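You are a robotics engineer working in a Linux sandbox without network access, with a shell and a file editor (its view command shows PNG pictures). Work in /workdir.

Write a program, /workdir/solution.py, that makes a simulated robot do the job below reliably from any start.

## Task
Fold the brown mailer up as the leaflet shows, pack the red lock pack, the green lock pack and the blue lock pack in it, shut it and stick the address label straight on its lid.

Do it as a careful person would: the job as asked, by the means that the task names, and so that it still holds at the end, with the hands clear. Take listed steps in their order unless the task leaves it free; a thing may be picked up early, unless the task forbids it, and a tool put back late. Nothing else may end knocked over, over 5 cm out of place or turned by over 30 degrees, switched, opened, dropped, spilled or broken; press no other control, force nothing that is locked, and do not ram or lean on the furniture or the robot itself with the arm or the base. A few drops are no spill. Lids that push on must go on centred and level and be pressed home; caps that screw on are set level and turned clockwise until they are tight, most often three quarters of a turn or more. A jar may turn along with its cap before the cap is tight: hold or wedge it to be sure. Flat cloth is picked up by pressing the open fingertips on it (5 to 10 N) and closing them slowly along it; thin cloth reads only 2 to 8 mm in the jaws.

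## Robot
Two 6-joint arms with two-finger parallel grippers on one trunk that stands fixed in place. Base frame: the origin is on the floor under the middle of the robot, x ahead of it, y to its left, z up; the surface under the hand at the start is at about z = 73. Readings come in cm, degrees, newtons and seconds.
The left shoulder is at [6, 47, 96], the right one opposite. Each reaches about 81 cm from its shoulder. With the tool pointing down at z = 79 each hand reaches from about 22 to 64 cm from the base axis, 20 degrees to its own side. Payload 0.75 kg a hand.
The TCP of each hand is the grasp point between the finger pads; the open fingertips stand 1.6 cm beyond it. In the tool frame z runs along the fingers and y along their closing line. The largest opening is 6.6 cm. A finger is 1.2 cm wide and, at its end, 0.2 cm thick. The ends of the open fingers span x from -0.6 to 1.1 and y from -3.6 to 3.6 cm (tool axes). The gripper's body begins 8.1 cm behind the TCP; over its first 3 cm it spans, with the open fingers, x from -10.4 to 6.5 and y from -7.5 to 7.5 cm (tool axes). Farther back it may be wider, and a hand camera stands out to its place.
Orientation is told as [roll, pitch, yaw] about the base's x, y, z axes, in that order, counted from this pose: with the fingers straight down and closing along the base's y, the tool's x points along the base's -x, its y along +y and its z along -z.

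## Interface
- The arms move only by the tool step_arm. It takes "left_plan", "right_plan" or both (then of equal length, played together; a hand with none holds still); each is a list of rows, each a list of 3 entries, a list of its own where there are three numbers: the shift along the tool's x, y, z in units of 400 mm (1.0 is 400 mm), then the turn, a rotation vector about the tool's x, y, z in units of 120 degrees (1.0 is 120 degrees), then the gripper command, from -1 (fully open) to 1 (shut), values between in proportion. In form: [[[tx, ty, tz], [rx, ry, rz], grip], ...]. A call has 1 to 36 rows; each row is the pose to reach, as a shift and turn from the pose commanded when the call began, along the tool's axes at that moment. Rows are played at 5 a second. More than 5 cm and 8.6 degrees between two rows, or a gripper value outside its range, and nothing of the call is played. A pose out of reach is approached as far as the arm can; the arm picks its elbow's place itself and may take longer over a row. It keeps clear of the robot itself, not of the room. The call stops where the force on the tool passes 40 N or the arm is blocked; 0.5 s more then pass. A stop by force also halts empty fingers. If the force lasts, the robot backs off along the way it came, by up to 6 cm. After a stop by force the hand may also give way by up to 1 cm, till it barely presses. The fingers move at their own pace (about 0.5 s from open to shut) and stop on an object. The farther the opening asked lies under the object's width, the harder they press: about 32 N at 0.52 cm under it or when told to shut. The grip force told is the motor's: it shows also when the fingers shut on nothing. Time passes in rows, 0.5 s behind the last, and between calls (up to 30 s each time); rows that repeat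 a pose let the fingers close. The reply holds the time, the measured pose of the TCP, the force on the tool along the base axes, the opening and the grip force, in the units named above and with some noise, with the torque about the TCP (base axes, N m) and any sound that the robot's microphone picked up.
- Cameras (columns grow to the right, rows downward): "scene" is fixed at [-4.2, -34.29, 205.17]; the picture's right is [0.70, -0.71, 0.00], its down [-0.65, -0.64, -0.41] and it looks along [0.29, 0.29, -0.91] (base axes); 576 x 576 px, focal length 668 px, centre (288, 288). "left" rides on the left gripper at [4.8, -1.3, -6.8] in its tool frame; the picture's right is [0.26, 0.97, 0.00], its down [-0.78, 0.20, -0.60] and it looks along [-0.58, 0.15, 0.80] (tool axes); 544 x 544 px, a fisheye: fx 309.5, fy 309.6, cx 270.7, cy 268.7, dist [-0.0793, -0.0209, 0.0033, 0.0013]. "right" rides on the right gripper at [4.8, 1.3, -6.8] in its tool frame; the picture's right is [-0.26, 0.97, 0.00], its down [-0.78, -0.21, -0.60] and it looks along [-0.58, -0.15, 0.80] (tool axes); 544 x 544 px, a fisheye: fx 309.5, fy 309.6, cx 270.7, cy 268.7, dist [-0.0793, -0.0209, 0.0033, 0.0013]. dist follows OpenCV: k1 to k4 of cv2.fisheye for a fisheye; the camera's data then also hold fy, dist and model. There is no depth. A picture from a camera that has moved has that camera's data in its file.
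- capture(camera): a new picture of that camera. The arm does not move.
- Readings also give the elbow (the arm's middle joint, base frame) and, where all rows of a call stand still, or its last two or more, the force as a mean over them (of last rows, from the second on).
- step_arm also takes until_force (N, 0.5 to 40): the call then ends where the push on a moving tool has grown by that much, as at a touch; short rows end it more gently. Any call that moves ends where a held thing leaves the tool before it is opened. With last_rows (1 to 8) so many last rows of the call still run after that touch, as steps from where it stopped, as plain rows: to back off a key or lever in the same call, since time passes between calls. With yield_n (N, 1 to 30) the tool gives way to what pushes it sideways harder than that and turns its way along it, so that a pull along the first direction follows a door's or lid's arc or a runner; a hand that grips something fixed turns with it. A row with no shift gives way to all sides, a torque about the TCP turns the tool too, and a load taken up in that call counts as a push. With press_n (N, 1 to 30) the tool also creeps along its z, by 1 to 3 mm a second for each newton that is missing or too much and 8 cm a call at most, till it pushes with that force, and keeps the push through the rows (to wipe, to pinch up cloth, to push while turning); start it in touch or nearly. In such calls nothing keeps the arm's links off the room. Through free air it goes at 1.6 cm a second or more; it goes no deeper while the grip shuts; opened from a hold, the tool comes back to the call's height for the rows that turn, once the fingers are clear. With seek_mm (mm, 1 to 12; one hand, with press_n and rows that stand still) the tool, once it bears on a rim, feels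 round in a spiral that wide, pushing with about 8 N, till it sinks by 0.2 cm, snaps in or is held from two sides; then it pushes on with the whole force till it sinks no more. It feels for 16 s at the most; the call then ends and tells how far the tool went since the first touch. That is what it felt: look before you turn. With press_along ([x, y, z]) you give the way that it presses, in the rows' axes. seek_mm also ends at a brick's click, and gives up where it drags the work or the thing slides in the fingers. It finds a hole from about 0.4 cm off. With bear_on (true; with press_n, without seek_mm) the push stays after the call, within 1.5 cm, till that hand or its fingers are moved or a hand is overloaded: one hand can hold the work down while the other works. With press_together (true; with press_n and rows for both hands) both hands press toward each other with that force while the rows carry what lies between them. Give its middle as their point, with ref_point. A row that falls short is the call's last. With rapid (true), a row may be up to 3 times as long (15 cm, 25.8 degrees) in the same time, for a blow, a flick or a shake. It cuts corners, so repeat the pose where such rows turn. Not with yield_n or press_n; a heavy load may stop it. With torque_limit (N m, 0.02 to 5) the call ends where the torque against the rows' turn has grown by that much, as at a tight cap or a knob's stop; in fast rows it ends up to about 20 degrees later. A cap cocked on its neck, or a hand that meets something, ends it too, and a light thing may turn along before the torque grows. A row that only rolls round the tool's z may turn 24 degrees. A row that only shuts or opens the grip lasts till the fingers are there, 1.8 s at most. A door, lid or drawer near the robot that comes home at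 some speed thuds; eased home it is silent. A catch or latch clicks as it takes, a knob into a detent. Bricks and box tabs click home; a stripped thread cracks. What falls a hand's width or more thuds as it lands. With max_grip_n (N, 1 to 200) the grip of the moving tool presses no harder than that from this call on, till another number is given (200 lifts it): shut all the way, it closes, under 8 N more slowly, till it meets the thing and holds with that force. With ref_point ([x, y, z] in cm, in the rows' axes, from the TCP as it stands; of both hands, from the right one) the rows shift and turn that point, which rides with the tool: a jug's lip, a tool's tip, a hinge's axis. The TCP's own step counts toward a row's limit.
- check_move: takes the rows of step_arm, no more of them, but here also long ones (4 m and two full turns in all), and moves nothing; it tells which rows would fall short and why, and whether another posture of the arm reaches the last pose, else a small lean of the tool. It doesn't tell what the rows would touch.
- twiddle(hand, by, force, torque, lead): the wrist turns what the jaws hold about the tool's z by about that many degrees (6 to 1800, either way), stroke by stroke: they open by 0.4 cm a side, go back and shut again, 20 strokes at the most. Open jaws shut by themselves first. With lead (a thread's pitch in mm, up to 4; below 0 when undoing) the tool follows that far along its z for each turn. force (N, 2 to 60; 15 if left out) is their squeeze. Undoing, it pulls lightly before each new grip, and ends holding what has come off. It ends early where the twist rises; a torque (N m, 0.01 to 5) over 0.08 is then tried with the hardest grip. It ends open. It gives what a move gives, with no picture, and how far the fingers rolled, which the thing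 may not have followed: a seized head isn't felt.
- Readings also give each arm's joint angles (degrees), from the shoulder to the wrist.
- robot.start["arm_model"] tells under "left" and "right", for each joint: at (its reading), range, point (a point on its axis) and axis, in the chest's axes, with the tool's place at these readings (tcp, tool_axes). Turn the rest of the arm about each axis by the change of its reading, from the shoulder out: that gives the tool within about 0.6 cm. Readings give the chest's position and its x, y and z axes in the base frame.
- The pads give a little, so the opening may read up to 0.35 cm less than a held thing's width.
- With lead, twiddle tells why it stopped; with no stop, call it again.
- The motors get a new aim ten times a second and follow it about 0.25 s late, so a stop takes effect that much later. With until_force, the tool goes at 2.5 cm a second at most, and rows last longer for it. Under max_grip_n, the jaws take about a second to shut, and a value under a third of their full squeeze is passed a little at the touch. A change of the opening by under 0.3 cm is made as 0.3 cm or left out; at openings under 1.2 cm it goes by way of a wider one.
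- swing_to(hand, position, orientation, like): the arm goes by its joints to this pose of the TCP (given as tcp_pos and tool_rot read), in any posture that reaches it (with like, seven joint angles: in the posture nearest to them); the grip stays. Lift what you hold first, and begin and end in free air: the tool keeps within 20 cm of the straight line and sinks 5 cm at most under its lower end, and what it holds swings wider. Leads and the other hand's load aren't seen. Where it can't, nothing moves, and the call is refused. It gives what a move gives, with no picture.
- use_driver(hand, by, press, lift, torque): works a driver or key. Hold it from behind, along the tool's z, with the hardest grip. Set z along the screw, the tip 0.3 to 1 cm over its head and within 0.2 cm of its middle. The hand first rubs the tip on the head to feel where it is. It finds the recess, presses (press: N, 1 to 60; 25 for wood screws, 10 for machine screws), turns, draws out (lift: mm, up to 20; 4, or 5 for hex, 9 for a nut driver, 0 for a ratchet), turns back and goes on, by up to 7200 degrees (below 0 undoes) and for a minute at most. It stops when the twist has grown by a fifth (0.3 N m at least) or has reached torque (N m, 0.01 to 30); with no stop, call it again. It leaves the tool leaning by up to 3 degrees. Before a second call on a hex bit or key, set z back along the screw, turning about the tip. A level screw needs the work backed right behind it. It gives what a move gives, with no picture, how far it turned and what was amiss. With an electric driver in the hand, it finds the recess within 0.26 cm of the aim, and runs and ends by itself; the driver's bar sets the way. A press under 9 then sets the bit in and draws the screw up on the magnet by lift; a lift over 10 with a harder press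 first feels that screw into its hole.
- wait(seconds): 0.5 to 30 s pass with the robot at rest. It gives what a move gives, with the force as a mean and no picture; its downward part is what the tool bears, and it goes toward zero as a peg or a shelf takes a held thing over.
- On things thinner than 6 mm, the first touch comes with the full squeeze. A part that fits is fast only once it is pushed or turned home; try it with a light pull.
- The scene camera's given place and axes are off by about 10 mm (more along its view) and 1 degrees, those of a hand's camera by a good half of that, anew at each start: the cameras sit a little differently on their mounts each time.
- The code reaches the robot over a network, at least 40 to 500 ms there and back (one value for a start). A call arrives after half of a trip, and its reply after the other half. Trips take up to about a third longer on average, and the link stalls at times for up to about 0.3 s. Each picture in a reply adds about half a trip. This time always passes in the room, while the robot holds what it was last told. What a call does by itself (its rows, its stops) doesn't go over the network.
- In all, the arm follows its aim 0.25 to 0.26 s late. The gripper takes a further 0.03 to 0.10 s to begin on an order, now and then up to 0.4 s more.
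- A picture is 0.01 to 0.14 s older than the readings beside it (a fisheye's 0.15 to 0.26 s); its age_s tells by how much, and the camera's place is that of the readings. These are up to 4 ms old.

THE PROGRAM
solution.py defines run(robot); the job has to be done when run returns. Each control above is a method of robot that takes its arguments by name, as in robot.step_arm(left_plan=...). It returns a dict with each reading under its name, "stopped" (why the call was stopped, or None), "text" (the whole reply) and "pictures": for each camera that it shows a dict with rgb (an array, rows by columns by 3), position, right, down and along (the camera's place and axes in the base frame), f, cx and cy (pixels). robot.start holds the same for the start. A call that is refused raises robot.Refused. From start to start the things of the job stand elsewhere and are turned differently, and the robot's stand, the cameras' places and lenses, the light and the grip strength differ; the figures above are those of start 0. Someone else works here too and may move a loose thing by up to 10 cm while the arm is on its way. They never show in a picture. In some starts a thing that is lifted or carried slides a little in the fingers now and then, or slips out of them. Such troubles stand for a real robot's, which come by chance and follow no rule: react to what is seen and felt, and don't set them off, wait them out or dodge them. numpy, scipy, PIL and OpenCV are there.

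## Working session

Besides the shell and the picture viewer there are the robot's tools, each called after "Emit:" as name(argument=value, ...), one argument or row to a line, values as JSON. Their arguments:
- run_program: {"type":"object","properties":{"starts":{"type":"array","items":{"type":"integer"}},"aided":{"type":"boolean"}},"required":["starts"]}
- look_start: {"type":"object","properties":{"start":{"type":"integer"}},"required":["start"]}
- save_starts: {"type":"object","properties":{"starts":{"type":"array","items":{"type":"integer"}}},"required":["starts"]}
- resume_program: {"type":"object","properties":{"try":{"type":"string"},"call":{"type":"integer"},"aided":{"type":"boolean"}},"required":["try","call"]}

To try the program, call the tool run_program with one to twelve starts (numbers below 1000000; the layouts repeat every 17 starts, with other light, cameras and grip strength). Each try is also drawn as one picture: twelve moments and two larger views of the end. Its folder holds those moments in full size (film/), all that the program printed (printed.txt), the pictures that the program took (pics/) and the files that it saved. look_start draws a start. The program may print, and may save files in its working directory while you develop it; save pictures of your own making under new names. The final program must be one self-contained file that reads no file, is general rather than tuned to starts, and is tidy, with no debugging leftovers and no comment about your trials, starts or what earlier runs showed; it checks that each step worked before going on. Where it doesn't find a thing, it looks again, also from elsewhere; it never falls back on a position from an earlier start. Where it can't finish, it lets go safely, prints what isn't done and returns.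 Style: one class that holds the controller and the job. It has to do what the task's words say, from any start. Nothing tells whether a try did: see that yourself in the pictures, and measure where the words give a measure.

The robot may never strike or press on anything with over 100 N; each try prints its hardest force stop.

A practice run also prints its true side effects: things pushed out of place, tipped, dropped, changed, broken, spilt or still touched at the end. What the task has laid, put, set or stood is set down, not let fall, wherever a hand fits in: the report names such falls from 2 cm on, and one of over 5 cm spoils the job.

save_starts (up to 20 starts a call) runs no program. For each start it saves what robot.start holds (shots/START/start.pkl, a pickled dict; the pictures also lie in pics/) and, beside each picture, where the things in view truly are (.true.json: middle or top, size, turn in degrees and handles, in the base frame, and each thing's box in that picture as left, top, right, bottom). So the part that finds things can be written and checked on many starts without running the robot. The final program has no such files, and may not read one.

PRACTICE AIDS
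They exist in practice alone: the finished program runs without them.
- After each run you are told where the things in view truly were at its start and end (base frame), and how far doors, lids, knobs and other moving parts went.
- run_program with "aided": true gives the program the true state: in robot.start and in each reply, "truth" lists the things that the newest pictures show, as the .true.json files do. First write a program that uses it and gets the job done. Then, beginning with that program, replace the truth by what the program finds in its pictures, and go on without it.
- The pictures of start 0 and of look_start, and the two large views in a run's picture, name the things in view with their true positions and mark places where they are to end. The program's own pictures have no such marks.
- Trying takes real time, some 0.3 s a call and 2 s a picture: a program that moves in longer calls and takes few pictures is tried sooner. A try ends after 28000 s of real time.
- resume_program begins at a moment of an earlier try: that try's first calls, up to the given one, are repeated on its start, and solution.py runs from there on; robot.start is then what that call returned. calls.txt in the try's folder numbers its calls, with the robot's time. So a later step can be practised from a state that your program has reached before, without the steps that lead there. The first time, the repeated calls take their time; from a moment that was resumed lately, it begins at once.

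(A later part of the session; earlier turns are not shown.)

Emit:
run_program(
  starts=[35,40,41,44,45,47,49,55,59,63,65,67],
  aided=true,
)

```text
start 35: the program ran to its end; ended at 1006 s after 441 calls; force stops 2, the hardest at 42 N; side effects: none; picture: runs/099_start35/film.png
truly, at the start (base frame, cm): brown mailer middle [25.8, 3.1, 73.1], turned -69.0 degrees; red lock pack middle [43.1, 15.8, 74.3], turned -174.0 degrees; brown mailer inside top [26.2, 3.3, 73.3], turned -69.0 degrees; green lock pack middle [31.3, 27.7, 74.0], turned -151.0 degrees; blue lock pack middle [52.3, 27.7, 74.0], turned 166.0 degrees; address label middle [26.6, -35.8, 80.5], turned -93.0 degrees; brown mailer right wall top middle [31.7, -11.8, 73.1], turned to -0.0 degrees (shut 90.0, open 0.0); brown mailer right outer wall middle [30.4, -8.5, 73.1], turned to -0.0 degrees (shut 90.0, open 0.0); brown mailer right inner wall middle [32.9, -15.0, 73.1], turned to -0.0 degrees (shut 90.0, open 0.0); brown mailer right back ear middle [38.4, -4.5, 73.1], turned to 0.0 degrees (shut 90.0, open 0.0); brown mailer left lid wing middle [38.8, 19.5, 73.1], turned to 0.0 degrees (shut 90.0, open 0.0); brown mailer right front ear middle [21.8, -11.0, 73.1], turned to -0.0 degrees (shut 90.0, open 0.0); brown mailer left back ear middle [29.9, 17.2, 73.1], turned to 0.0 degrees (shut 90.0, open 0.0); brown mailer right lid wing middle [46.4, -0.1, 73.1], turned to 0.0 degrees (shut 90.0, open 0.0); brown mailer back wall middle [34.3, 6.4, 73.1], turned to -0.0 degrees (shut 90.0, open 0.0); brown mailer lid middle [42.5, 9.7, 73.1], turned to -0.0 degrees (shut 90.0, open 0.0)
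truly, at the end (base frame, cm): brown mailer middle [35.8, 10.0, 73.1], turned -89.0 degrees; red lock pack middle [55.8, 27.7, 76.0], turned 90.0 degrees; brown mailer inside top [36.2, 10.0, 73.3], turned -89.0 degrees; green lock pack middle [55.3, 20.8, 74.0], turned 90.0 degrees; blue lock pack middle [55.4, 27.6, 74.0], turned 90.0 degrees; address label middle [26.6, -35.8, 80.5], turned -93.0 degrees; brown mailer left lid wing middle [44.4, 20.6, 84.6], turned to 14.1 degrees (shut 90.0, open 0.0); brown mailer left wall top middle [35.7, 19.0, 79.5], turned to 78.2 degrees (shut 90.0, open 0.0); brown mailer tuck flap middle [49.7, 10.2, 91.3], turned to 0.1 degrees (shut 90.0, open 0.0); brown mailer lid middle [44.9, 10.1, 84.2], turned to -33.7 degrees (shut 90.0, open 0.0); brown mailer left inner wall middle [35.7, 18.7, 76.5], turned to 101.0 degrees (shut 90.0, open 0.0); brown mailer left outer wall middle [35.7, 19.4, 76.3], turned to 89.7 degrees (shut 90.0, open 0.0); brown mailer back wall middle [41.7, 10.1, 76.3], turned to 89.7 degrees (shut 90.0, open 0.0); brown mailer right lid wing middle [45.1, -0.4, 84.3], turned to -0.2 degrees (shut 90.0, open 0.0); brown mailer right wall top middle [35.9, -3.3, 78.4], turned to 34.4 degrees (shut 90.0, open 0.0); brown mailer front wall middle [29.9, 10.0, 76.3], turned to 90.9 degrees (shut 90.0, open 0.0)
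truly, parts that move: brown mailer right wall top turns from 90 (shut) to 0 (open) degrees: -0 at the start, -1.5 to 60.7 on the way, 34.4 at the end; brown mailer right outer wall turns from 90 (shut) to 0 (open) degrees: -0 at the start, -0.2 to 90.5 on the way, 51.7 at the end; brown mailer right inner wall turns from 90 (shut) to 0 (open) degrees: -0 at the start, -0 to 122.9 on the way, 73.8 at the end; brown mailer right back ear turns from 90 (shut) to 0 (open) degrees: 0 at the start, -53.2 to 141.5 on the way, 86.6 at the end; brown mailer left lid wing turns from 90 (shut) to 0 (open) degrees: 0 at the start, 0 to 43.4 on the way, 14.1 at the end; brown mailer right front ear turns from 90 (shut) to 0 (open) degrees: -0 at the start, -50.7 to 158.9 on the way, 89.1 at the end; brown mailer left back ear turns from 90 (shut) to 0 (open) degrees: 0 at the start, -78.8 to 126.2 on the way, 89.5 at the end; brown mailer right lid wing turns from 90 (shut) to 0 (open) degrees: 0 at the start, -0.3 to 0.2 on the way, -0.2 at the end

start 40: the program ran to its end; ended at 976 s after 486 calls; force stops 0; side effects: none; picture: runs/099_start40/film.png
truly, at the start (base frame, cm): brown mailer middle [27.4, -3.2, 73.1], turned -96.0 degrees; red lock pack middle [33.2, 27.2, 74.0], turned -103.0 degrees; brown mailer inside top [27.8, -3.2, 73.3], turned -96.0 degrees; green lock pack middle [59.7, 28.5, 74.0], turned 35.0 degrees; blue lock pack middle [52.0, 14.5, 74.0], turned 54.0 degrees; address label middle [33.4, -31.8, 80.5], turned -90.0 degrees; brown mailer right back ear middle [35.2, -15.6, 73.1], turned to 0.0 degrees (shut 90.0, open 0.0); brown mailer right lid wing middle [44.3, -15.4, 73.1], turned to 0.0 degrees (shut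 90.0, open 0.0); label feeder middle [37.2, -31.8, 76.7], turned -90.0 degrees; brown mailer back wall middle [36.4, -4.1, 73.1], turned to -0.0 degrees (shut 90.0, open 0.0); brown mailer right outer wall middle [26.2, -15.7, 73.1], turned to -0.0 degrees (shut 90.0, open 0.0); brown mailer lid middle [45.3, -4.9, 73.1], turned to -0.0 degrees (shut 90.0, open 0.0); brown mailer right wall top middle [25.9, -19.1, 73.1], turned to 0.0 degrees (shut 90.0, open 0.0); brown mailer right inner wall middle [25.5, -22.5, 73.1], turned to 0.0 degrees (shut 90.0, open 0.0); brown mailer left inner wall middle [29.3, 16.1, 73.1], turned to 0.0 degrees (shut 90.0, open 0.0); brown mailer left wall top middle [28.9, 12.7, 73.1], turned to 0.0 degrees (shut 90.0, open 0.0)
truly, at the end (base frame, cm): address label middle [39.6, -2.3, 79.4], turned -89.0 degrees; brown mailer right wall top middle [39.6, -8.6, 79.5], turned to 79.7 degrees (shut 90.0, open 0.0); brown mailer left wall top middle [39.3, 9.5, 79.5], turned to 81.7 degrees (shut 90.0, open 0.0); brown mailer right outer wall middle [39.6, -8.9, 76.3], turned to 89.6 degrees (shut 90.0, open 0.0); brown mailer right inner wall middle [39.6, -8.2, 76.5], turned to 99.5 degrees (shut 90.0, open 0.0); brown mailer right lid wing middle [39.7, -7.2, 76.9], turned to 103.0 degrees (shut 90.0, open 0.0); brown mailer left outer wall middle [39.3, 9.8, 76.3], turned to 89.6 degrees (shut 90.0, open 0.0); brown mailer left lid wing middle [39.5, 8.6, 76.9], turned to 89.9 degrees (shut 90.0, open 0.0); brown mailer left inner wall middle [39.3, 9.1, 76.4], turned to 97.5 degrees (shut 90.0, open 0.0); brown mailer lid middle [39.6, 0.4, 79.2], turned to 91.5 degrees (shut 90.0, open 0.0); label feeder middle [37.2, -31.8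, 76.7], turned -90.0 degrees; brown mailer back wall middle [45.3, 0.5, 76.3], turned to 90.8 degrees (shut 90.0, open 0.0); brown mailer front wall middle [33.6, 0.3, 76.3], turned to 89.5 degrees (shut 90.0, open 0.0); mailer leaflet middle [69.1, -1.2, 86.9], turned -89.0 degrees; red twin lock middle [47.7, -45.6, 74.7], turned -52.0 degrees; black trim tray middle [39.0, -48.2, 73.5], turned -90.0 degrees
truly, parts that move: brown mailer right back ear turns from 90 (shut) to 0 (open) degrees: 0 at the start, -52.7 to 142.2 on the way, 89.5 at the end; brown mailer right lid wing turns from 90 (shut) to 0 (open) degrees: 0 at the start, -0.1 to 172 on the way, 103 at the end; brown mailer back wall turns from 90 (shut) to 0 (open) degrees: -0 at the start, -0.1 to 118.3 on the way, 90.8 at the end; brown mailer right outer wall turns from 90 (shut) to 0 (open) degrees: -0 at the start, -0.2 to 90.4 on the way, 89.6 at the end; brown mailer lid turns from 90 (shut) to 0 (open) degrees: -0 at the start, -61.4 to 91.5 on the way, 91.5 at the end; brown mailer right wall top turns from 90 (shut) to 0 (open) degrees: 0 at the start, -1.4 to 97.3 on the way, 79.7 at the end; brown mailer right inner wall turns from 90 (shut) to 0 (open) degrees: 0 at the start, 0 to 109.9 on the way, 99.5 at the end; brown mailer left inner wall turns from 90 (shut) to 0 (open) degrees: 0 at the start, 0 to 109.9 on the way, 97.5 at the end

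start 41: the program ran to its end; ended at 1148 s after 517 calls; force stops 2, the hardest at 46 N; side effects: none; picture: runs/099_start41/film.png
truly, at the start (base frame, cm): brown mailer middle [30.5, -5.2, 73.1], turned -53.0 degrees; red lock pack middle [28.2, 18.0, 74.0], turned -102.0 degrees; brown mailer inside top [30.8, -4.9, 73.3], turned -53.0 degrees; green lock pack middle [46.4, 23.3, 74.0], turned -79.0 degrees; blue lock pack middle [50.7, 10.7, 74.3], turned -58.0 degrees; address label middle [43.7, -37.4, 80.5], turned -71.0 degrees; brown mailer right outer wall middle [38.0, -15.2, 73.1], turned to -0.0 degrees (shut 90.0, open 0.0); brown mailer right wall top middle [40.1, -17.9, 73.1], turned to 0.0 degrees (shut 90.0, open 0.0); brown mailer right inner wall middle [42.2, -20.7, 73.1], turned to 0.0 degrees (shut 90.0, open 0.0); brown mailer right front ear middle [30.4, -19.8, 73.1], turned to -0.0 degrees (shut 90.0, open 0.0); brown mailer left lid wing middle [38.6, 14.1, 73.1], turned to 0.0 degrees (shut 90.0, open 0.0); brown mailer right back ear middle [44.6, -9.1, 73.1], turned to -0.0 degrees (shut 90.0, open 0.0); brown mailer left back ear middle [30.7, 9.5, 73.1], turned to 0.0 degrees (shut 90.0, open 0.0); brown mailer front wall middle [23.3, -10.6, 73.1], turned to 0.0 degrees (shut 90.0, open 0.0); label feeder middle [47.3, -36.2, 76.7], turned -71.0 degrees; brown mailer back wall middle [37.8, 0.3, 73.1], turned to -0.0 degrees (shut 90.0, open 0.0)
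truly, at the end (base frame, cm): brown mailer middle [38.9, 0.6, 73.1], turned -90.0 degrees; address label middle [39.2, -2.1, 79.4], turned -90.0 degrees; brown mailer right wall top middle [38.9, -8.4, 79.5], turned to 83.1 degrees (shut 90.0, open 0.0); brown mailer left wall top middle [38.9, 9.6, 79.5], turned to 81.8 degrees (shut 90.0, open 0.0); brown mailer left outer wall middle [38.9, 9.9, 76.3], turned to 89.6 degrees (shut 90.0, open 0.0); brown mailer right outer wall middle [38.9, -8.8, 76.3], turned to 89.6 degrees (shut 90.0, open 0.0); brown mailer left lid wing middle [39.0, 8.6, 76.9], turned to 93.7 degrees (shut 90.0, open 0.0); brown mailer left inner wall middle [38.9, 9.2, 76.4], turned to 97.4 degrees (shut 90.0, open 0.0); brown mailer right inner wall middle [38.9, -8.0, 76.4], turned to 96.2 degrees (shut 90.0, open 0.0); brown mailer right lid wing middle [39.0, -7.1, 76.9], turned to 103.0 degrees (shut 90.0, open 0.0); brown mailer lid middle [39.0, 0.6, 79.2], turned to 91.5 degrees (shut 90.0, open 0.0); brown mailer back wall middle [44.8, 0.6, 76.3], turned to 90.8 degrees (shut 90.0, open 0.0); label feeder middle [47.3, -36.2, 76.7], turned -71.0 degrees; brown mailer tuck flap middle [33.3, 0.6, 76.2], turned to 88.1 degrees (shut 90.0, open 0.0); brown mailer front wall middle [33.0, 0.6, 76.3], turned to 89.5 degrees (shut 90.0, open 0.0); mailer leaflet middle [70.3, -7.3, 86.9], turned -88.0 degrees
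truly, parts that move: brown mailer right outer wall turns from 90 (shut) to 0 (open) degrees: -0 at the start, -0.8 to 90.4 on the way, 89.6 at the end; brown mailer right wall top turns from 90 (shut) to 0 (open) degrees: 0 at the start, -0.7 to 97.5 on the way, 83.1 at the end; brown mailer right inner wall turns from 90 (shut) to 0 (open) degrees: 0 at the start, 0 to 109.4 on the way, 96.2 at the end; brown mailer right front ear turns from 90 (shut) to 0 (open) degrees: -0 at the start, -49.2 to 158.3 on the way, 89.5 at the end; brown mailer left lid wing turns from 90 (shut) to 0 (open) degrees: 0 at the start, 0 to 172 on the way, 93.7 at the end; brown mailer right back ear turns from 90 (shut) to 0 (open) degrees: -0 at the start, -45.2 to 135.9 on the way, 89.5 at the end; brown mailer left back ear turns from 90 (shut) to 0 (open) degrees: 0 at the start, -78.8 to 148.9 on the way, 89.5 at the end; brown mailer front wall turns from 90 (shut) to 0 (open) degrees: 0 at the start, 0 to 152.2 on the way, 89.5 at the end

start 44: the program ran to its end; ended at 988 s after 479 calls; force stops 1, the hardest at 40 N; side effects: none; picture: runs/099_start44/film.png
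truly, at the start (base frame, cm): brown mailer middle [30.3, -12.0, 73.1], turned -80.0 degrees; red lock pack middle [28.2, 17.7, 74.0], turned -17.0 degrees; brown mailer inside top [30.7, -11.9, 73.3], turned -80.0 degrees; green lock pack middle [41.7, 15.7, 74.0], turned 69.0 degrees; blue lock pack middle [63.7, 17.7, 74.0], turned 58.0 degrees; address label middle [40.3, -37.2, 80.5], turned -121.0 degrees; brown mailer right back ear middle [41.1, -21.8, 73.1], turned to 0.0 degrees (shut 90.0, open 0.0); brown mailer left back ear middle [37.0, 1.0, 73.1], turned to 0.0 degrees (shut 90.0, open 0.0); brown mailer left lid wing middle [46.1, 1.6, 73.1], turned to 0.0 degrees (shut 90.0, open 0.0); brown mailer right outer wall middle [32.5, -24.3, 73.1], turned to -0.0 degrees (shut 90.0, open 0.0); brown mailer right wall top middle [33.1, -27.7, 73.1], turned to 0.0 degrees (shut 90.0, open 0.0); brown mailer left inner wall middle [26.8, 7.1, 73.1], turned to 0.0 degrees (shut 90.0, open 0.0); brown mailer right lid wing middle [49.9, -19.2, 73.1], turned to 0.0 degrees (shut 90.0, open 0.0); label feeder middle [43.6, -39.1, 76.7], turned -121.0 degrees; brown mailer right inner wall middle [33.7, -31.1, 73.1], turned to 0.0 degrees (shut 90.0, open 0.0); brown mailer left wall top middle [27.4, 3.7, 73.1], turned to 0.0 degrees (shut 90.0, open 0.0)
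truly, at the end (base frame, cm): brown mailer middle [36.8, 8.0, 73.1], turned -90.0 degrees; red lock pack middle [56.4, 12.2, 74.0], turned 91.0 degrees; brown mailer inside top [37.2, 8.0, 73.3], turned -90.0 degrees; green lock pack middle [57.0, 12.4, 76.0], turned -84.0 degrees; blue lock pack middle [63.7, 17.7, 74.0], turned 58.0 degrees; address label middle [40.3, -37.2, 80.5], turned -121.0 degrees; brown mailer left lid wing middle [45.5, 18.5, 84.6], turned to 12.5 degrees (shut 90.0, open 0.0); brown mailer tuck flap middle [50.6, 8.1, 91.4], turned to 0.3 degrees (shut 90.0, open 0.0); brown mailer lid middle [46.0, 8.1, 84.3], turned to -31.9 degrees (shut 90.0, open 0.0); brown mailer left wall top middle [36.8, 17.0, 79.5], turned to 88.8 degrees (shut 90.0, open 0.0); brown mailer left inner wall middle [36.8, 16.7, 76.4], turned to 90.6 degrees (shut 90.0, open 0.0); brown mailer left outer wall middle [36.8, 17.4, 76.3], turned to 89.6 degrees (shut 90.0, open 0.0); brown mailer left back ear middle [40.1, 17.1, 76.2], turned to 89.5 degrees (shut 90.0, open 0.0); brown mailer back wall middle [42.8, 8.1, 76.3], turned to 88.8 degrees (shut 90.0, open 0.0); brown mailer right lid wing middle [46.1, -2.5, 84.3], turned to 0.0 degrees (shut 90.0, open 0.0); brown mailer right wall top middle [36.9, -5.3, 78.4], turned to 36.3 degrees (shut 90.0, open 0.0)
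truly, parts that move: brown mailer right back ear turns from 90 (shut) to 0 (open) degrees: 0 at the start, -59 to 140.9 on the way, 85.9 at the end; brown mailer left back ear turns from 90 (shut) to 0 (open) degrees: 0 at the start, -78.8 to 149.8 on the way, 89.5 at the end; brown mailer left lid wing turns from 90 (shut) to 0 (open) degrees: 0 at the start, 0 to 41.1 on the way, 12.5 at the end; brown mailer right outer wall turns from 90 (shut) to 0 (open) degrees: -0 at the start, -0.2 to 90.4 on the way, 51.5 at the end; brown mailer right wall top turns from 90 (shut) to 0 (open) degrees: 0 at the start, -1.3 to 70.5 on the way, 36.3 at the end; brown mailer left inner wall turns from 90 (shut) to 0 (open) degrees: 0 at the start, 0 to 108.8 on the way, 90.6 at the end; brown mailer right lid wing turns from 90 (shut) to 0 (open) degrees: 0 at the start, 0 to 0.1 on the way, 0 at the end; brown mailer right inner wall turns from 90 (shut) to 0 (open) degrees: 0 at the start, -0.2 to 120.3 on the way, 72.5 at the end

start 45: the program ran to its end; ended at 1185 s after 502 calls; force stops 1, the hardest at 40 N; side effects: none; picture: runs/099_start45/film.png
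truly, at the start (base frame, cm): brown mailer middle [26.7, 9.0, 73.2], turned -104.0 degrees; red lock pack middle [53.2, 19.1, 74.2], turned 119.0 degrees; brown mailer inside top [27.1, 8.9, 73.3], turned -104.0 degrees; green lock pack middle [26.2, 32.0, 74.2], turned 172.0 degrees; blue lock pack middle [58.5, 31.7, 74.0], turned -86.0 degrees; address label middle [35.4, -33.2, 80.5], turned -85.0 degrees; brown mailer right back ear middle [32.6, -4.4, 73.2], turned to -0.0 degrees (shut 90.0, open 0.0); brown mailer left inner wall middle [31.4, 27.9, 73.1], turned to 0.0 degrees (shut 90.0, open 0.0); brown mailer right lid wing middle [41.6, -5.5, 73.1], turned to 0.0 degrees (shut 90.0, open 0.0); brown mailer left back ear middle [38.2, 18.1, 73.2], turned to -0.0 degrees (shut 90.0, open 0.0); brown mailer back wall middle [35.5, 6.8, 73.2], turned to -0.0 degrees (shut 90.0, open 0.0); brown mailer left wall top middle [30.6, 24.5, 73.1], turned to -0.0 degrees (shut 90.0, open 0.0); brown mailer right outer wall middle [23.7, -3.1, 73.1], turned to -0.0 degrees (shut 90.0, open 0.0); brown mailer lid middle [44.1, 4.7, 73.1], turned to 0.0 degrees (shut 90.0, open 0.0); brown mailer right wall top middle [22.8, -6.5, 73.1], turned to 0.0 degrees (shut 90.0, open 0.0); brown mailer left lid wing middle [46.7, 14.9, 73.1], turned to -0.0 degrees (shut 90.0, open 0.0)
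truly, at the end (base frame, cm): address label middle [39.4, -1.5, 79.4], turned -89.0 degrees; brown mailer right wall top middle [39.3, -8.1, 79.5], turned to 82.4 degrees (shut 90.0, open 0.0); brown mailer left wall top middle [39.0, 9.9, 79.5], turned to 83.7 degrees (shut 90.0, open 0.0); brown mailer right outer wall middle [39.4, -8.4, 76.3], turned to 89.6 degrees (shut 90.0, open 0.0); brown mailer right inner wall middle [39.3, -7.7, 76.4], turned to 96.9 degrees (shut 90.0, open 0.0); brown mailer right lid wing middle [39.4, -6.7, 76.9], turned to 103.1 degrees (shut 90.0, open 0.0); brown mailer left outer wall middle [39.0, 10.3, 76.3], turned to 89.6 degrees (shut 90.0, open 0.0); brown mailer left lid wing middle [39.1, 9.0, 76.9], turned to 92.1 degrees (shut 90.0, open 0.0); brown mailer left inner wall middle [39.0, 9.6, 76.4], turned to 95.6 degrees (shut 90.0, open 0.0); label feeder middle [39.2, -32.8, 76.7], turned -85.0 degrees; brown mailer lid middle [39.3, 0.9, 79.2], turned to 91.5 degrees (shut 90.0, open 0.0); brown mailer back wall middle [45.0, 1.0, 76.3], turned to 90.8 degrees (shut 90.0, open 0.0); brown mailer front wall middle [33.3, 0.8, 76.3], turned to 89.5 degrees (shut 90.0, open 0.0); yellow buckle middle [41.9, -45.6, 74.0], turned -7.0 degrees; red twin lock middle [47.7, -45.6, 74.7], turned -52.0 degrees; green buckle middle [36.1, -45.6, 74.0], turned 2.0 degrees
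truly, parts that move: brown mailer right back ear turns from 90 (shut) to 0 (open) degrees: -0 at the start, -69.8 to 150 on the way, 89.5 at the end; brown mailer left inner wall turns from 90 (shut) to 0 (open) degrees: 0 at the start, -0.1 to 111.1 on the way, 95.6 at the end; brown mailer right lid wing turns from 90 (shut) to 0 (open) degrees: 0 at the start, -0.1 to 172 on the way, 103.1 at the end; brown mailer left back ear turns from 90 (shut) to 0 (open) degrees: -0 at the start, -78.8 to 149.4 on the way, 89.5 at the end; brown mailer back wall turns from 90 (shut) to 0 (open) degrees: -0 at the start, -0.7 to 122 on the way, 90.8 at the end; brown mailer left wall top turns from 90 (shut) to 0 (open) degrees: -0 at the start, -2.1 to 97.6 on the way, 83.7 at the end; brown mailer right outer wall turns from 90 (shut) to 0 (open) degrees: -0 at the start, -0.2 to 90.4 on the way, 89.6 at the end; brown mailer lid turns from 90 (shut) to 0 (open) degrees: 0 at the start, -66.8 to 91.5 on the way, 91.5 at the end

start 47: the program ran to its end; ended at 1039 s after 512 calls; force stops 0; side effects: none; picture: runs/099_start47/film.png
truly, at the start (base frame, cm): brown mailer middle [23.9, -6.0, 73.1], turned -82.0 degrees; red lock pack middle [21.3, 22.8, 74.0], turned 13.0 degrees; brown mailer inside top [24.2, -5.9, 73.3], turned -82.0 degrees; green lock pack middle [31.2, 22.1, 74.0], turned -74.0 degrees; blue lock pack middle [40.6, 22.2, 74.0], turned -93.0 degrees; address label middle [49.8, -33.9, 80.5], turned -124.0 degrees; brown mailer right back ear middle [34.4, -16.2, 73.1], turned to 0.0 degrees (shut 90.0, open 0.0); brown mailer back wall middle [32.8, -4.6, 73.1], turned to -0.0 degrees (shut 90.0, open 0.0);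 brown mailer right outer wall middle [25.7, -18.3, 73.1], turned to -0.0 degrees (shut 90.0, open 0.0); brown mailer right lid wing middle [43.2, -13.7, 73.1], turned to 0.0 degrees (shut 90.0, open 0.0); brown mailer lid middle [41.6, -3.3, 73.1], turned to -0.0 degrees (shut 90.0, open 0.0); brown mailer right wall top middle [26.2, -21.8, 73.1], turned to 0.0 degrees (shut 90.0, open 0.0); brown mailer right inner wall middle [26.7, -25.2, 73.1], turned to 0.0 degrees (shut 90.0, open 0.0); brown mailer left back ear middle [31.0, 6.8, 73.1], turned to 0.0 degrees (shut 90.0, open 0.0); brown mailer left inner wall middle [21.0, 13.2, 73.1], turned to 0.0 degrees (shut 90.0, open 0.0); brown mailer left wall top middle [21.5, 9.8, 73.1], turned to 0.0 degrees (shut 90.0, open 0.0)
truly, at the end (base frame, cm): address label middle [40.3, -1.3, 79.4], turned -89.0 degrees; brown mailer right wall top middle [40.1, -7.6, 79.5], turned to 80.3 degrees (shut 90.0, open 0.0); brown mailer left wall top middle [40.1, 10.4, 79.5], turned to 81.4 degrees (shut 90.0, open 0.0); brown mailer right outer wall middle [40.1, -8.0, 76.3], turned to 89.6 degrees (shut 90.0, open 0.0); brown mailer right inner wall middle [40.1, -7.3, 76.5], turned to 98.9 degrees (shut 90.0, open 0.0); brown mailer right lid wing middle [40.2, -6.3, 76.9], turned to 103.0 degrees (shut 90.0, open 0.0); brown mailer left outer wall middle [40.1, 10.7, 76.3], turned to 89.6 degrees (shut 90.0, open 0.0); brown mailer left lid wing middle [40.2, 9.6, 76.9], turned to 89.1 degrees (shut 90.0, open 0.0); brown mailer left inner wall middle [40.1, 10.0, 76.5], turned to 97.9 degrees (shut 90.0, open 0.0); brown mailer lid middle [40.2, 1.4, 79.2], turned to 91.5 degrees (shut 90.0, open 0.0); brown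 mailer back wall middle [46.0, 1.4, 76.3], turned to 90.8 degrees (shut 90.0, open 0.0); brown mailer front wall middle [34.2, 1.4, 76.3], turned to 89.5 degrees (shut 90.0, open 0.0); label feeder middle [53.0, -36.0, 76.7], turned -124.0 degrees; mailer leaflet middle [69.7, -3.6, 86.9], turned -89.0 degrees; yellow buckle middle [41.9, -50.6, 74.0], turned -7.0 degrees; red twin lock middle [47.7, -50.6, 74.7], turned -52.0 degrees
truly, parts that move: brown mailer right back ear turns from 90 (shut) to 0 (open) degrees: 0 at the start, -64.4 to 145 on the way, 89.5 at the end; brown mailer back wall turns from 90 (shut) to 0 (open) degrees: -0 at the start, -0.1 to 128.1 on the way, 90.8 at the end; brown mailer right outer wall turns from 90 (shut) to 0 (open) degrees: -0 at the start, -0.1 to 90.4 on the way, 89.6 at the end; brown mailer right lid wing turns from 90 (shut) to 0 (open) degrees: 0 at the start, 0 to 172 on the way, 103 at the end; brown mailer lid turns from 90 (shut) to 0 (open) degrees: -0 at the start, -64.8 to 91.5 on the way, 91.5 at the end; brown mailer right wall top turns from 90 (shut) to 0 (open) degrees: 0 at the start, -0.5 to 98.3 on the way, 80.3 at the end; brown mailer right inner wall turns from 90 (shut) to 0 (open) degrees: 0 at the start, 0 to 108.4 on the way, 98.9 at the end; brown mailer left back ear turns from 90 (shut) to 0 (open) degrees: 0 at the start, -78.8 to 149.6 on the way, 89.5 at the end

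start 49: the program ran to its end; ended at 1056 s after 494 calls; force stops 0; side effects: none; picture: runs/099_start49/film.png
truly, at the start (base frame, cm): brown mailer middle [31.3, -6.9, 73.1], turned -68.0 degrees; red lock pack middle [26.6, 17.4, 74.2], turned 4.0 degrees; brown mailer inside top [31.7, -6.7, 73.3], turned -68.0 degrees; green lock pack middle [45.6, 18.6, 74.0], turned 179.0 degrees; blue lock pack middle [56.3, 17.9, 74.0], turned 160.0 degrees; address label middle [40.1, -35.3, 80.5], turned -99.0 degrees; brown mailer right outer wall middle [35.9, -18.5, 73.1], turned to 0.0 degrees (shut 90.0, open 0.0); brown mailer right back ear middle [43.9, -14.4, 73.1], turned to 0.0 degrees (shut 90.0, open 0.0); brown mailer right wall top middle [37.2, -21.7, 73.1], turned to 0.0 degrees (shut 90.0, open 0.0); brown mailer right inner wall middle [38.5, -24.9, 73.1], turned to 0.0 degrees (shut 90.0, open 0.0); brown mailer back wall middle [39.7, -3.5, 73.1], turned to 0.0 degrees (shut 90.0, open 0.0); brown mailer right front ear middle [27.3, -21.0, 73.2], turned to -0.0 degrees (shut 90.0, open 0.0); brown mailer right lid wing middle [51.9, -10.0, 73.1], turned to 0.0 degrees (shut 90.0, open 0.0); brown mailer front wall middle [22.9, -10.2, 73.2], turned to -0.0 degrees (shut 90.0, open 0.0); label feeder middle [43.9, -35.9, 76.7], turned -99.0 degrees; brown mailer lid middle [48.0, -0.3, 73.1], turned to -0.0 degrees (shut 90.0, open 0.0)
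truly, at the end (base frame, cm): address label middle [39.6, -4.1, 79.4], turned -89.0 degrees; brown mailer right wall top middle [39.6, -10.1, 79.5], turned to 80.4 degrees (shut 90.0, open 0.0); brown mailer left wall top middle [39.4, 7.9, 79.5], turned to 81.6 degrees (shut 90.0, open 0.0); brown mailer right outer wall middle [39.6, -10.5, 76.3], turned to 89.6 degrees (shut 90.0, open 0.0); brown mailer left outer wall middle [39.4, 8.2, 76.3], turned to 89.6 degrees (shut 90.0, open 0.0); brown mailer left lid wing middle [39.5, 7.1, 76.9], turned to 89.1 degrees (shut 90.0, open 0.0); brown mailer right inner wall middle [39.6, -9.7, 76.5], turned to 98.8 degrees (shut 90.0, open 0.0); brown mailer right lid wing middle [39.7, -8.8, 76.9], turned to 103.0 degrees (shut 90.0, open 0.0); brown mailer left inner wall middle [39.4, 7.5, 76.4], turned to 97.7 degrees (shut 90.0, open 0.0); brown mailer lid middle [39.6, -1.1, 79.2], turned to 91.5 degrees (shut 90.0, open 0.0); label feeder middle [43.9, -35.9, 76.7], turned -99.0 degrees; brown mailer back wall middle [45.4, -1.0, 76.3], turned to 90.8 degrees (shut 90.0, open 0.0); brown mailer front wall middle [33.6, -1.2, 76.3], turned to 89.4 degrees (shut 90.0, open 0.0); mailer leaflet middle [70.7, -13.3, 86.9], turned -91.0 degrees; yellow buckle middle [41.9, -55.6, 74.0], turned -7.0 degrees; red twin lock middle [47.7, -55.6, 74.7], turned -52.0 degrees
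truly, parts that move: brown mailer right outer wall turns from 90 (shut) to 0 (open) degrees: 0 at the start, -0.1 to 90.4 on the way, 89.6 at the end; brown mailer right back ear turns from 90 (shut) to 0 (open) degrees: 0 at the start, -55.7 to 136 on the way, 89.5 at the end; brown mailer right wall top turns from 90 (shut) to 0 (open) degrees: 0 at the start, -0.6 to 93.4 on the way, 80.4 at the end; brown mailer right inner wall turns from 90 (shut) to 0 (open) degrees: 0 at the start, -0.1 to 109.1 on the way, 98.8 at the end; brown mailer back wall turns from 90 (shut) to 0 (open) degrees: 0 at the start, 0 to 113.7 on the way, 90.8 at the end; brown mailer right front ear turns from 90 (shut) to 0 (open) degrees: -0 at the start, -57.5 to 152.1 on the way, 89.5 at the end; brown mailer right lid wing turns from 90 (shut) to 0 (open) degrees: 0 at the start, 0 to 172 on the way, 103 at the end; brown mailer front wall turns from 90 (shut) to 0 (open) degrees: -0 at the start, -0 to 154.6 on the way, 89.4 at the end

start 55: the program ran to its end; ended at 1029 s after 493 calls; force stops 0; side effects: none; picture: runs/099_start55/film.png
truly, at the start (base frame, cm): brown mailer middle [28.7, -3.6, 73.1], turned -103.0 degrees; red lock pack middle [26.3, 26.7, 74.0], turned -96.0 degrees; brown mailer inside top [29.1, -3.6, 73.3], turned -103.0 degrees; green lock pack middle [37.5, 25.1, 74.0], turned 89.0 degrees; blue lock pack middle [45.9, 14.7, 74.0], turned -88.0 degrees; address label middle [49.5, -35.0, 80.5], turned -111.0 degrees; brown mailer left inner wall middle [33.1, 15.4, 73.1], turned to 0.0 degrees (shut 90.0, open 0.0); brown mailer right back ear middle [34.7, -16.9, 73.1], turned to 0.0 degrees (shut 90.0, open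 0.0); brown mailer right outer wall middle [25.8, -15.7, 73.1], turned to -0.0 degrees (shut 90.0, open 0.0); brown mailer left wall top middle [32.3, 12.0, 73.1], turned to 0.0 degrees (shut 90.0, open 0.0); brown mailer right wall top middle [25.0, -19.1, 73.1], turned to 0.0 degrees (shut 90.0, open 0.0); brown mailer back wall middle [37.5, -5.6, 73.1], turned to -0.0 degrees (shut 90.0, open 0.0); brown mailer right inner wall middle [24.3, -22.5, 73.1], turned to 0.0 degrees (shut 90.0, open 0.0); brown mailer right lid wing middle [43.8, -17.9, 73.1], turned to 0.0 degrees (shut 90.0, open 0.0); brown mailer left back ear middle [40.0, 5.7, 73.1], turned to 0.0 degrees (shut 90.0, open 0.0); brown mailer left outer wall middle [31.5, 8.6, 73.1], turned to -0.0 degrees (shut 90.0, open 0.0)
truly, at the end (base frame, cm): address label middle [39.6, -2.1, 79.4], turned -90.0 degrees; brown mailer right wall top middle [39.7, -8.6, 79.5], turned to 81.1 degrees (shut 90.0, open 0.0); brown mailer left wall top middle [39.4, 9.5, 79.5], turned to 82.8 degrees (shut 90.0, open 0.0); brown mailer right outer wall middle [39.7, -8.9, 76.3], turned to 89.6 degrees (shut 90.0, open 0.0); brown mailer right inner wall middle [39.7, -8.2, 76.5], turned to 98.2 degrees (shut 90.0, open 0.0); brown mailer right lid wing middle [39.7, -7.2, 76.9], turned to 103.0 degrees (shut 90.0, open 0.0); brown mailer left outer wall middle [39.4, 9.8, 76.3], turned to 89.6 degrees (shut 90.0, open 0.0); brown mailer left lid wing middle [39.5, 8.4, 76.9], turned to 94.7 degrees (shut 90.0, open 0.0); brown mailer left inner wall middle [39.4, 9.1, 76.4], turned to 96.5 degrees (shut 90.0, open 0.0); brown mailer lid middle [39.6, 0.4, 79.2], turned to 91.5 degrees (shut 90.0, open 0.0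); brown mailer back wall middle [45.4, 0.5, 76.3], turned to 90.8 degrees (shut 90.0, open 0.0); brown mailer front wall middle [33.6, 0.4, 76.3], turned to 89.5 degrees (shut 90.0, open 0.0); label feeder middle [53.1, -36.4, 76.7], turned -111.0 degrees; mailer leaflet middle [69.8, -3.8, 86.9], turned -91.0 degrees; yellow buckle middle [41.9, -50.6, 74.0], turned -7.0 degrees; green buckle middle [36.1, -50.6, 74.0], turned 2.0 degrees
truly, parts that move: brown mailer left inner wall turns from 90 (shut) to 0 (open) degrees: 0 at the start, 0 to 109.5 on the way, 96.5 at the end; brown mailer right back ear turns from 90 (shut) to 0 (open) degrees: 0 at the start, -74.6 to 142.2 on the way, 89.5 at the end; brown mailer right outer wall turns from 90 (shut) to 0 (open) degrees: -0 at the start, -0.9 to 90.4 on the way, 89.6 at the end; brown mailer left wall top turns from 90 (shut) to 0 (open) degrees: 0 at the start, -1.8 to 97.7 on the way, 82.8 at the end; brown mailer right wall top turns from 90 (shut) to 0 (open) degrees: 0 at the start, -0.3 to 98.3 on the way, 81.1 at the end; brown mailer back wall turns from 90 (shut) to 0 (open) degrees: -0 at the start, -0.1 to 99.2 on the way, 90.8 at the end; brown mailer right inner wall turns from 90 (shut) to 0 (open) degrees: 0 at the start, 0 to 109.1 on the way, 98.2 at the end; brown mailer right lid wing turns from 90 (shut) to 0 (open) degrees: 0 at the start, 0 to 172 on the way, 103 at the end

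start 59: the program ran to its end; ended at 939 s after 451 calls; force stops 0; side effects: none; picture: runs/099_start59/film.png
truly, at the start (base frame, cm): brown mailer middle [29.6, -7.0, 73.1], turned -91.0 degrees; red lock pack middle [31.5, 23.4, 74.0], turned -171.0 degrees; brown mailer inside top [30.0, -7.0, 73.3], turned -91.0 degrees; green lock pack middle [64.4, 24.0, 74.0], turned 76.0 degrees; blue lock pack middle [48.1, 14.5, 74.0], turned -61.0 degrees; address label middle [43.5, -35.4, 80.5], turned -68.0 degrees; brown mailer right outer wall middle [29.4, -19.5, 73.1], turned to -0.0 degrees (shut 90.0, open 0.0); brown mailer right back ear middle [38.3, -18.7, 73.1], turned to 0.0 degrees (shut 90.0, open 0.0); brown mailer back wall middle [38.6, -7.1, 73.1], turned to -0.0 degrees (shut 90.0, open 0.0); brown mailer left wall top middle [29.8, 9.0, 73.1], turned to 0.0 degrees (shut 90.0, open 0.0); brown mailer right wall top middle [29.3, -22.9, 73.1], turned to 0.0 degrees (shut 90.0, open 0.0); brown mailer left inner wall middle [29.9, 12.5, 73.1], turned to 0.0 degrees (shut 90.0, open 0.0); brown mailer left outer wall middle [29.8, 5.5, 73.1], turned to -0.0 degrees (shut 90.0, open 0.0); brown mailer left front ear middle [20.8, 4.8, 73.1], turned to -0.0 degrees (shut 90.0, open 0.0); brown mailer right front ear middle [20.5, -18.4, 73.1], turned to -0.0 degrees (shut 90.0, open 0.0); brown mailer right inner wall middle [29.3, -26.4, 73.1], turned to 0.0 degrees (shut 90.0, open 0.0)
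truly, at the end (base frame, cm): brown mailer middle [31.2, 1.8, 73.1], turned -91.0 degrees; red lock pack middle [31.9, -1.3, 74.3], turned 92.0 degrees; brown mailer inside top [31.6, 1.8, 73.3], turned -91.0 degrees; green lock pack middle [31.8, 4.6, 74.3], turned 90.0 degrees; blue lock pack middle [31.6, 1.9, 76.3], turned -91.0 degrees; address label middle [43.5, -35.4, 80.5], turned -68.0 degrees; brown mailer left lid wing middle [34.3, 10.3, 85.1], turned to 81.5 degrees (shut 90.0, open 0.0); brown mailer right lid wing middle [34.2, -5.9, 85.1], turned to 103.0 degrees (shut 90.0, open 0.0); brown mailer left wall top middle [31.3, 10.8, 79.5], turned to 84.9 degrees (shut 90.0, open 0.0); brown mailer tuck flap middle [33.5, 1.8, 92.1], turned to 59.1 degrees (shut 90.0, open 0.0); brown mailer right wall top middle [31.1, -7.2, 79.5], turned to 83.1 degrees (shut 90.0, open 0.0); brown mailer left outer wall middle [31.3, 11.1, 76.3], turned to 89.6 degrees (shut 90.0, open 0.0); brown mailer left inner wall middle [31.3, 10.4, 76.4], turned to 94.4 degrees (shut 90.0, open 0.0); brown mailer lid middle [36.5, 1.7, 85.2], turned to 3.5 degrees (shut 90.0, open 0.0); brown mailer right outer wall middle [31.1, -7.6, 76.3], turned to 89.6 degrees (shut 90.0, open 0.0); brown mailer right inner wall middle [31.1, -6.8, 76.4], turned to 96.2 degrees (shut 90.0, open 0.0)
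truly, parts that move: brown mailer right outer wall turns from 90 (shut) to 0 (open) degrees: -0 at the start, -0.1 to 90.4 on the way, 89.6 at the end; brown mailer right back ear turns from 90 (shut) to 0 (open) degrees: 0 at the start, -71.3 to 142.8 on the way, 89.5 at the end; brown mailer back wall turns from 90 (shut) to 0 (open) degrees: -0 at the start, -0.1 to 112.1 on the way, 91.2 at the end; brown mailer left wall top turns from 90 (shut) to 0 (open) degrees: 0 at the start, -0.3 to 97.3 on the way, 84.9 at the end; brown mailer right wall top turns from 90 (shut) to 0 (open) degrees: 0 at the start, -1.4 to 97.7 on the way, 83.1 at the end; brown mailer left inner wall turns from 90 (shut) to 0 (open) degrees: 0 at the start, 0 to 109.9 on the way, 94.4 at the end; brown mailer left outer wall turns from 90 (shut) to 0 (open) degrees: -0 at the start, -0.3 to 90.4 on the way, 89.6 at the end; brown mailer left front ear turns from 90 (shut) to 0 (open) degrees: -0 at the start, -45 to 146.8 on the way, 89.5 at the end

start 63: the program ran to its end; ended at 1081 s after 508 calls; force stops 2, the hardest at 40 N; side effects: none; picture: runs/099_start63/film.png
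truly, at the start (base frame, cm): brown mailer middle [31.1, -2.3, 73.1], turned -107.0 degrees; red lock pack middle [29.9, 26.5, 74.0], turned 97.0 degrees; brown mailer inside top [31.4, -2.4, 73.3], turned -107.0 degrees; green lock pack middle [40.9, 25.3, 74.0], turned 15.0 degrees; blue lock pack middle [52.4, 18.4, 74.0], turned 173.0 degrees; address label middle [33.5, -37.1, 80.5], turned -91.0 degrees; brown mailer left inner wall middle [36.7, 16.3, 73.1], turned to 0.0 degrees (shut 90.0, open 0.0); brown mailer left wall top middle [35.7, 13.0, 73.1], turned to 0.0 degrees (shut 90.0, open 0.0); brown mailer right outer wall middle [27.4, -14.3, 73.1], turned to -0.0 degrees (shut 90.0, open 0.0); brown mailer left outer wall middle [34.7, 9.6, 73.1], turned to -0.0 degrees (shut 90.0, open 0.0); brown mailer right wall top middle [26.4, -17.6, 73.1], turned to 0.0 degrees (shut 90.0, open 0.0); brown mailer right front ear middle [19.1, -10.8, 73.1], turned to -0.0 degrees (shut 90.0, open 0.0); brown mailer left front ear middle [25.9, 11.4, 73.1], turned to -0.0 degrees (shut 90.0, open 0.0); brown mailer right back ear middle [36.2, -16.0, 73.1], turned to 0.0 degrees (shut 90.0, open 0.0); brown mailer right inner wall middle [25.4, -20.9, 73.1], turned to 0.0 degrees (shut 90.0, open 0.0); brown mailer front wall middle [22.4, 0.3, 73.1], turned to 0.0 degrees (shut 90.0, open 0.0)
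truly, at the end (base frame, cm): address label middle [39.5, -2.3, 79.4], turned -90.0 degrees; brown mailer right wall top middle [39.5, -8.8, 79.5], turned to 81.0 degrees (shut 90.0, open 0.0); brown mailer left wall top middle [39.5, 9.3, 79.5], turned to 83.3 degrees (shut 90.0, open 0.0); brown mailer right outer wall middle [39.5, -9.1, 76.3], turned to 89.6 degrees (shut 90.0, open 0.0); brown mailer right inner wall middle [39.5, -8.4, 76.5], turned to 98.3 degrees (shut 90.0, open 0.0); brown mailer right lid wing middle [39.6, -7.4, 76.9], turned to 103.1 degrees (shut 90.0, open 0.0); brown mailer left outer wall middle [39.5, 9.6, 76.3], turned to 89.6 degrees (shut 90.0, open 0.0); brown mailer left lid wing middle [39.6, 8.3, 76.9], turned to 92.9 degrees (shut 90.0, open 0.0); brown mailer left inner wall middle [39.5, 8.9, 76.4], turned to 96.0 degrees (shut 90.0, open 0.0); brown mailer lid middle [39.6, 0.3, 79.2], turned to 91.5 degrees (shut 90.0, open 0.0); brown mailer back wall middle [45.3, 0.2, 76.3], turned to 90.8 degrees (shut 90.0, open 0.0); brown mailer front wall middle [33.6, 0.3, 76.3], turned to 89.6 degrees (shut 90.0, open 0.0); label feeder middle [37.3, -37.1, 76.7], turned -91.0 degrees; mailer leaflet middle [69.7, -6.9, 86.9], turned -92.0 degrees; yellow buckle middle [41.9, -50.6, 74.0], turned -7.0 degrees; red twin lock middle [47.7, -50.6, 74.7], turned -52.0 degrees
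truly, parts that move: brown mailer left inner wall turns from 90 (shut) to 0 (open) degrees: 0 at the start, 0 to 111.8 on the way, 96 at the end; brown mailer left wall top turns from 90 (shut) to 0 (open) degrees: 0 at the start, -3.5 to 97.5 on the way, 83.3 at the end; brown mailer right outer wall turns from 90 (shut) to 0 (open) degrees: -0 at the start, -1.1 to 90.4 on the way, 89.6 at the end; brown mailer left outer wall turns from 90 (shut) to 0 (open) degrees: -0 at the start, -0.5 to 90.4 on the way, 89.6 at the end; brown mailer right wall top turns from 90 (shut) to 0 (open) degrees: 0 at the start, -0.6 to 91.3 on the way, 81 at the end; brown mailer right front ear turns from 90 (shut) to 0 (open) degrees: -0 at the start, -54.1 to 158.4 on the way, 89.5 at the end; brown mailer left front ear turns from 90 (shut) to 0 (open) degrees: -0 at the start, -54.1 to 144.3 on the way, 89.5 at the end; brown mailer right back ear turns from 90 (shut) to 0 (open) degrees: 0 at the start, -49.3 to 142.5 on the way, 89.5 at the end

start 65: the program ran to its end; ended at 1103 s after 480 calls; force stops 0; side effects: none; picture: runs/099_start65/film.png
truly, at the start (base frame, cm): brown mailer middle [25.6, -6.1, 73.1], turned -99.0 degrees; red lock pack middle [46.1, 10.2, 74.0], turned -59.0 degrees; brown mailer inside top [26.0, -6.2, 73.3], turned -99.0 degrees; green lock pack middle [41.0, 20.6, 74.0], turned 20.0 degrees; blue lock pack middle [57.6, 19.9, 74.0], turned 50.0 degrees; address label middle [30.1, -41.3, 80.5], turned -86.0 degrees; brown mailer left inner wall middle [28.7, 13.0, 73.1], turned to 0.0 degrees (shut 90.0, open 0.0); brown mailer left wall top middle [28.1, 9.6, 73.1], turned to 0.0 degrees (shut 90.0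, open 0.0); brown mailer back wall middle [34.6, -7.6, 73.1], turned to -0.0 degrees (shut 90.0, open 0.0); brown mailer right back ear middle [32.6, -19.0, 73.1], turned to 0.0 degrees (shut 90.0, open 0.0); brown mailer left outer wall middle [27.6, 6.2, 73.1], turned to -0.0 degrees (shut 90.0, open 0.0); brown mailer lid middle [43.3, -9.0, 73.1], turned to -0.0 degrees (shut 90.0, open 0.0); brown mailer left back ear middle [36.2, 3.9, 73.1], turned to 0.0 degrees (shut 90.0, open 0.0); brown mailer right outer wall middle [23.6, -18.5, 73.1], turned to -0.0 degrees (shut 90.0, open 0.0); brown mailer right lid wing middle [41.7, -19.4, 73.1], turned to 0.0 degrees (shut 90.0, open 0.0); brown mailer right wall top middle [23.1, -21.9, 73.1], turned to 0.0 degrees (shut 90.0, open 0.0)
truly, at the end (base frame, cm): address label middle [39.7, -2.5, 79.4], turned -89.0 degrees; brown mailer right wall top middle [39.6, -8.8, 79.5], turned to 80.6 degrees (shut 90.0, open 0.0); brown mailer left wall top middle [39.5, 9.2, 79.5], turned to 81.0 degrees (shut 90.0, open 0.0); brown mailer right outer wall middle [39.6, -9.2, 76.3], turned to 89.6 degrees (shut 90.0, open 0.0); brown mailer right inner wall middle [39.6, -8.5, 76.5], turned to 98.6 degrees (shut 90.0, open 0.0); brown mailer right lid wing middle [39.7, -7.5, 76.9], turned to 103.0 degrees (shut 90.0, open 0.0); brown mailer left outer wall middle [39.5, 9.5, 76.3], turned to 89.6 degrees (shut 90.0, open 0.0); brown mailer left lid wing middle [39.6, 8.3, 76.9], turned to 90.9 degrees (shut 90.0, open 0.0); brown mailer left inner wall middle [39.5, 8.8, 76.5], turned to 98.2 degrees (shut 90.0, open 0.0); brown mailer lid middle [39.6, 0.2, 79.2], turned to 91.5 degrees (shut 90.0, open 0.0);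 brown mailer back wall middle [45.4, 0.2, 76.3], turned to 90.8 degrees (shut 90.0, open 0.0); brown mailer front wall middle [33.6, 0.1, 76.3], turned to 89.5 degrees (shut 90.0, open 0.0); label feeder middle [33.9, -41.0, 76.7], turned -86.0 degrees; mailer leaflet middle [69.4, -8.7, 86.9], turned -88.0 degrees; yellow buckle middle [41.9, -55.6, 74.0], turned -7.0 degrees; red twin lock middle [47.7, -55.6, 74.7], turned -52.0 degrees
truly, parts that move: brown mailer left inner wall turns from 90 (shut) to 0 (open) degrees: 0 at the start, 0 to 111 on the way, 98.2 at the end; brown mailer left wall top turns from 90 (shut) to 0 (open) degrees: 0 at the start, -0.8 to 97.2 on the way, 81 at the end; brown mailer back wall turns from 90 (shut) to 0 (open) degrees: -0 at the start, -0.1 to 122.1 on the way, 90.8 at the end; brown mailer right back ear turns from 90 (shut) to 0 (open) degrees: 0 at the start, -49 to 139.4 on the way, 89.5 at the end; brown mailer left outer wall turns from 90 (shut) to 0 (open) degrees: -0 at the start, -0.2 to 90.4 on the way, 89.6 at the end; brown mailer lid turns from 90 (shut) to 0 (open) degrees: -0 at the start, -58.8 to 91.5 on the way, 91.5 at the end; brown mailer left back ear turns from 90 (shut) to 0 (open) degrees: 0 at the start, -78.8 to 142.1 on the way, 89.5 at the end; brown mailer right outer wall turns from 90 (shut) to 0 (open) degrees: -0 at the start, -0.7 to 90.4 on the way, 89.6 at the end

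start 67: the program ran to its end; ended at 911 s after 354 calls; force stops 0; side effects: lock pack green was dropped, not set down; green lock pack was let fall 6 cm into its place; picture: runs/099_start67/film.png
truly, at the start (base frame, cm): brown mailer middle [30.2, -8.4, 73.1], turned -96.0 degrees; red lock pack middle [26.3, 25.1, 74.0], turned 130.0 degrees; brown mailer inside top [30.6, -8.4, 73.3], turned -96.0 degrees; green lock pack middle [51.6, 20.4, 74.0], turned 109.0 degrees; blue lock pack middle [37.6, 21.4, 74.0], turned 167.0 degrees; address label middle [44.9, -34.2, 80.5], turned -113.0 degrees; brown mailer left inner wall middle [32.4, 10.9, 73.1], turned to 0.0 degrees (shut 90.0, open 0.0); brown mailer left wall top middle [32.0, 7.5, 73.1], turned to 0.0 degrees (shut 90.0, open 0.0); brown mailer left outer wall middle [31.6, 4.1, 73.1], turned to -0.0 degrees (shut 90.0, open 0.0); brown mailer left back ear middle [40.4, 2.2, 73.1], turned to 0.0 degrees (shut 90.0, open 0.0); brown mailer left front ear middle [22.7, 4.2, 73.1], turned to -0.0 degrees (shut 90.0, open 0.0); brown mailer back wall middle [39.2, -9.4, 73.1], turned to -0.0 degrees (shut 90.0, open 0.0); brown mailer right outer wall middle [28.8, -20.8, 73.1], turned to -0.0 degrees (shut 90.0, open 0.0); brown mailer right back ear middle [37.8, -20.9, 73.1], turned to 0.0 degrees (shut 90.0, open 0.0); brown mailer right wall top middle [28.5, -24.2, 73.1], turned to 0.0 degrees (shut 90.0, open 0.0); brown mailer front wall middle [21.3, -7.4, 73.1], turned to 0.0 degrees (shut 90.0, open 0.0)
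truly, at the end (base frame, cm): brown mailer middle [32.6, 1.5, 73.1], turned -89.0 degrees; red lock pack middle [33.4, -1.1, 74.3], turned -90.0 degrees; brown mailer inside top [33.0, 1.5, 73.3], turned -89.0 degrees; green lock pack middle [33.2, 8.6, 75.7], turned 12.0 degrees; blue lock pack middle [56.1, 18.1, 74.0], turned 90.0 degrees; address label middle [44.9, -34.2, 80.5], turned -113.0 degrees; brown mailer left lid wing middle [41.4, 12.1, 84.5], turned to 12.5 degrees (shut 90.0, open 0.0); brown mailer right lid wing middle [42.0, -8.9, 84.2], turned to 0.1 degrees (shut 90.0, open 0.0); brown mailer left wall top middle [32.5, 10.6, 79.5], turned to 83.3 degrees (shut 90.0, open 0.0); brown mailer right wall top middle [32.7, -7.5, 79.5], turned to 81.7 degrees (shut 90.0, open 0.0); brown mailer left outer wall middle [32.5, 10.9, 76.3], turned to 89.6 degrees (shut 90.0, open 0.0); brown mailer right outer wall middle [32.7, -7.8, 76.3], turned to 89.6 degrees (shut 90.0, open 0.0); brown mailer left back ear middle [35.8, 10.6, 76.2], turned to 89.5 degrees (shut 90.0, open 0.0); brown mailer left inner wall middle [32.5, 10.2, 76.4], turned to 96.0 degrees (shut 90.0, open 0.0); brown mailer right inner wall middle [32.7, -7.1, 76.4], turned to 97.5 degrees (shut 90.0, open 0.0); brown mailer right back ear middle [36.0, -7.4, 76.2], turned to 89.5 degrees (shut 90.0, open 0.0)
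truly, parts that move: brown mailer left inner wall turns from 90 (shut) to 0 (open) degrees: 0 at the start, 0 to 109.3 on the way, 96 at the end; brown mailer left wall top turns from 90 (shut) to 0 (open) degrees: 0 at the start, -0.3 to 96.3 on the way, 83.3 at the end; brown mailer left outer wall turns from 90 (shut) to 0 (open) degrees: -0 at the start, -0.2 to 90.4 on the way, 89.6 at the end; brown mailer left back ear turns from 90 (shut) to 0 (open) degrees: 0 at the start, -78.8 to 145.5 on the way, 89.5 at the end; brown mailer left front ear turns from 90 (shut) to 0 (open) degrees: -0 at the start, -41.6 to 146 on the way, 89.5 at the end; brown mailer back wall turns from 90 (shut) to 0 (open) degrees: -0 at the start, -0.1 to 123.6 on the way, 89 at the end; brown mailer right outer wall turns from 90 (shut) to 0 (open) degrees: -0 at the start, -0.2 to 90.4 on the way, 89.6 at the end; brown mailer right back ear turns from 90 (shut) to 0 (open) degrees: 0 at the start, -67.5 to 138.7 on the way, 89.5 at the end
```

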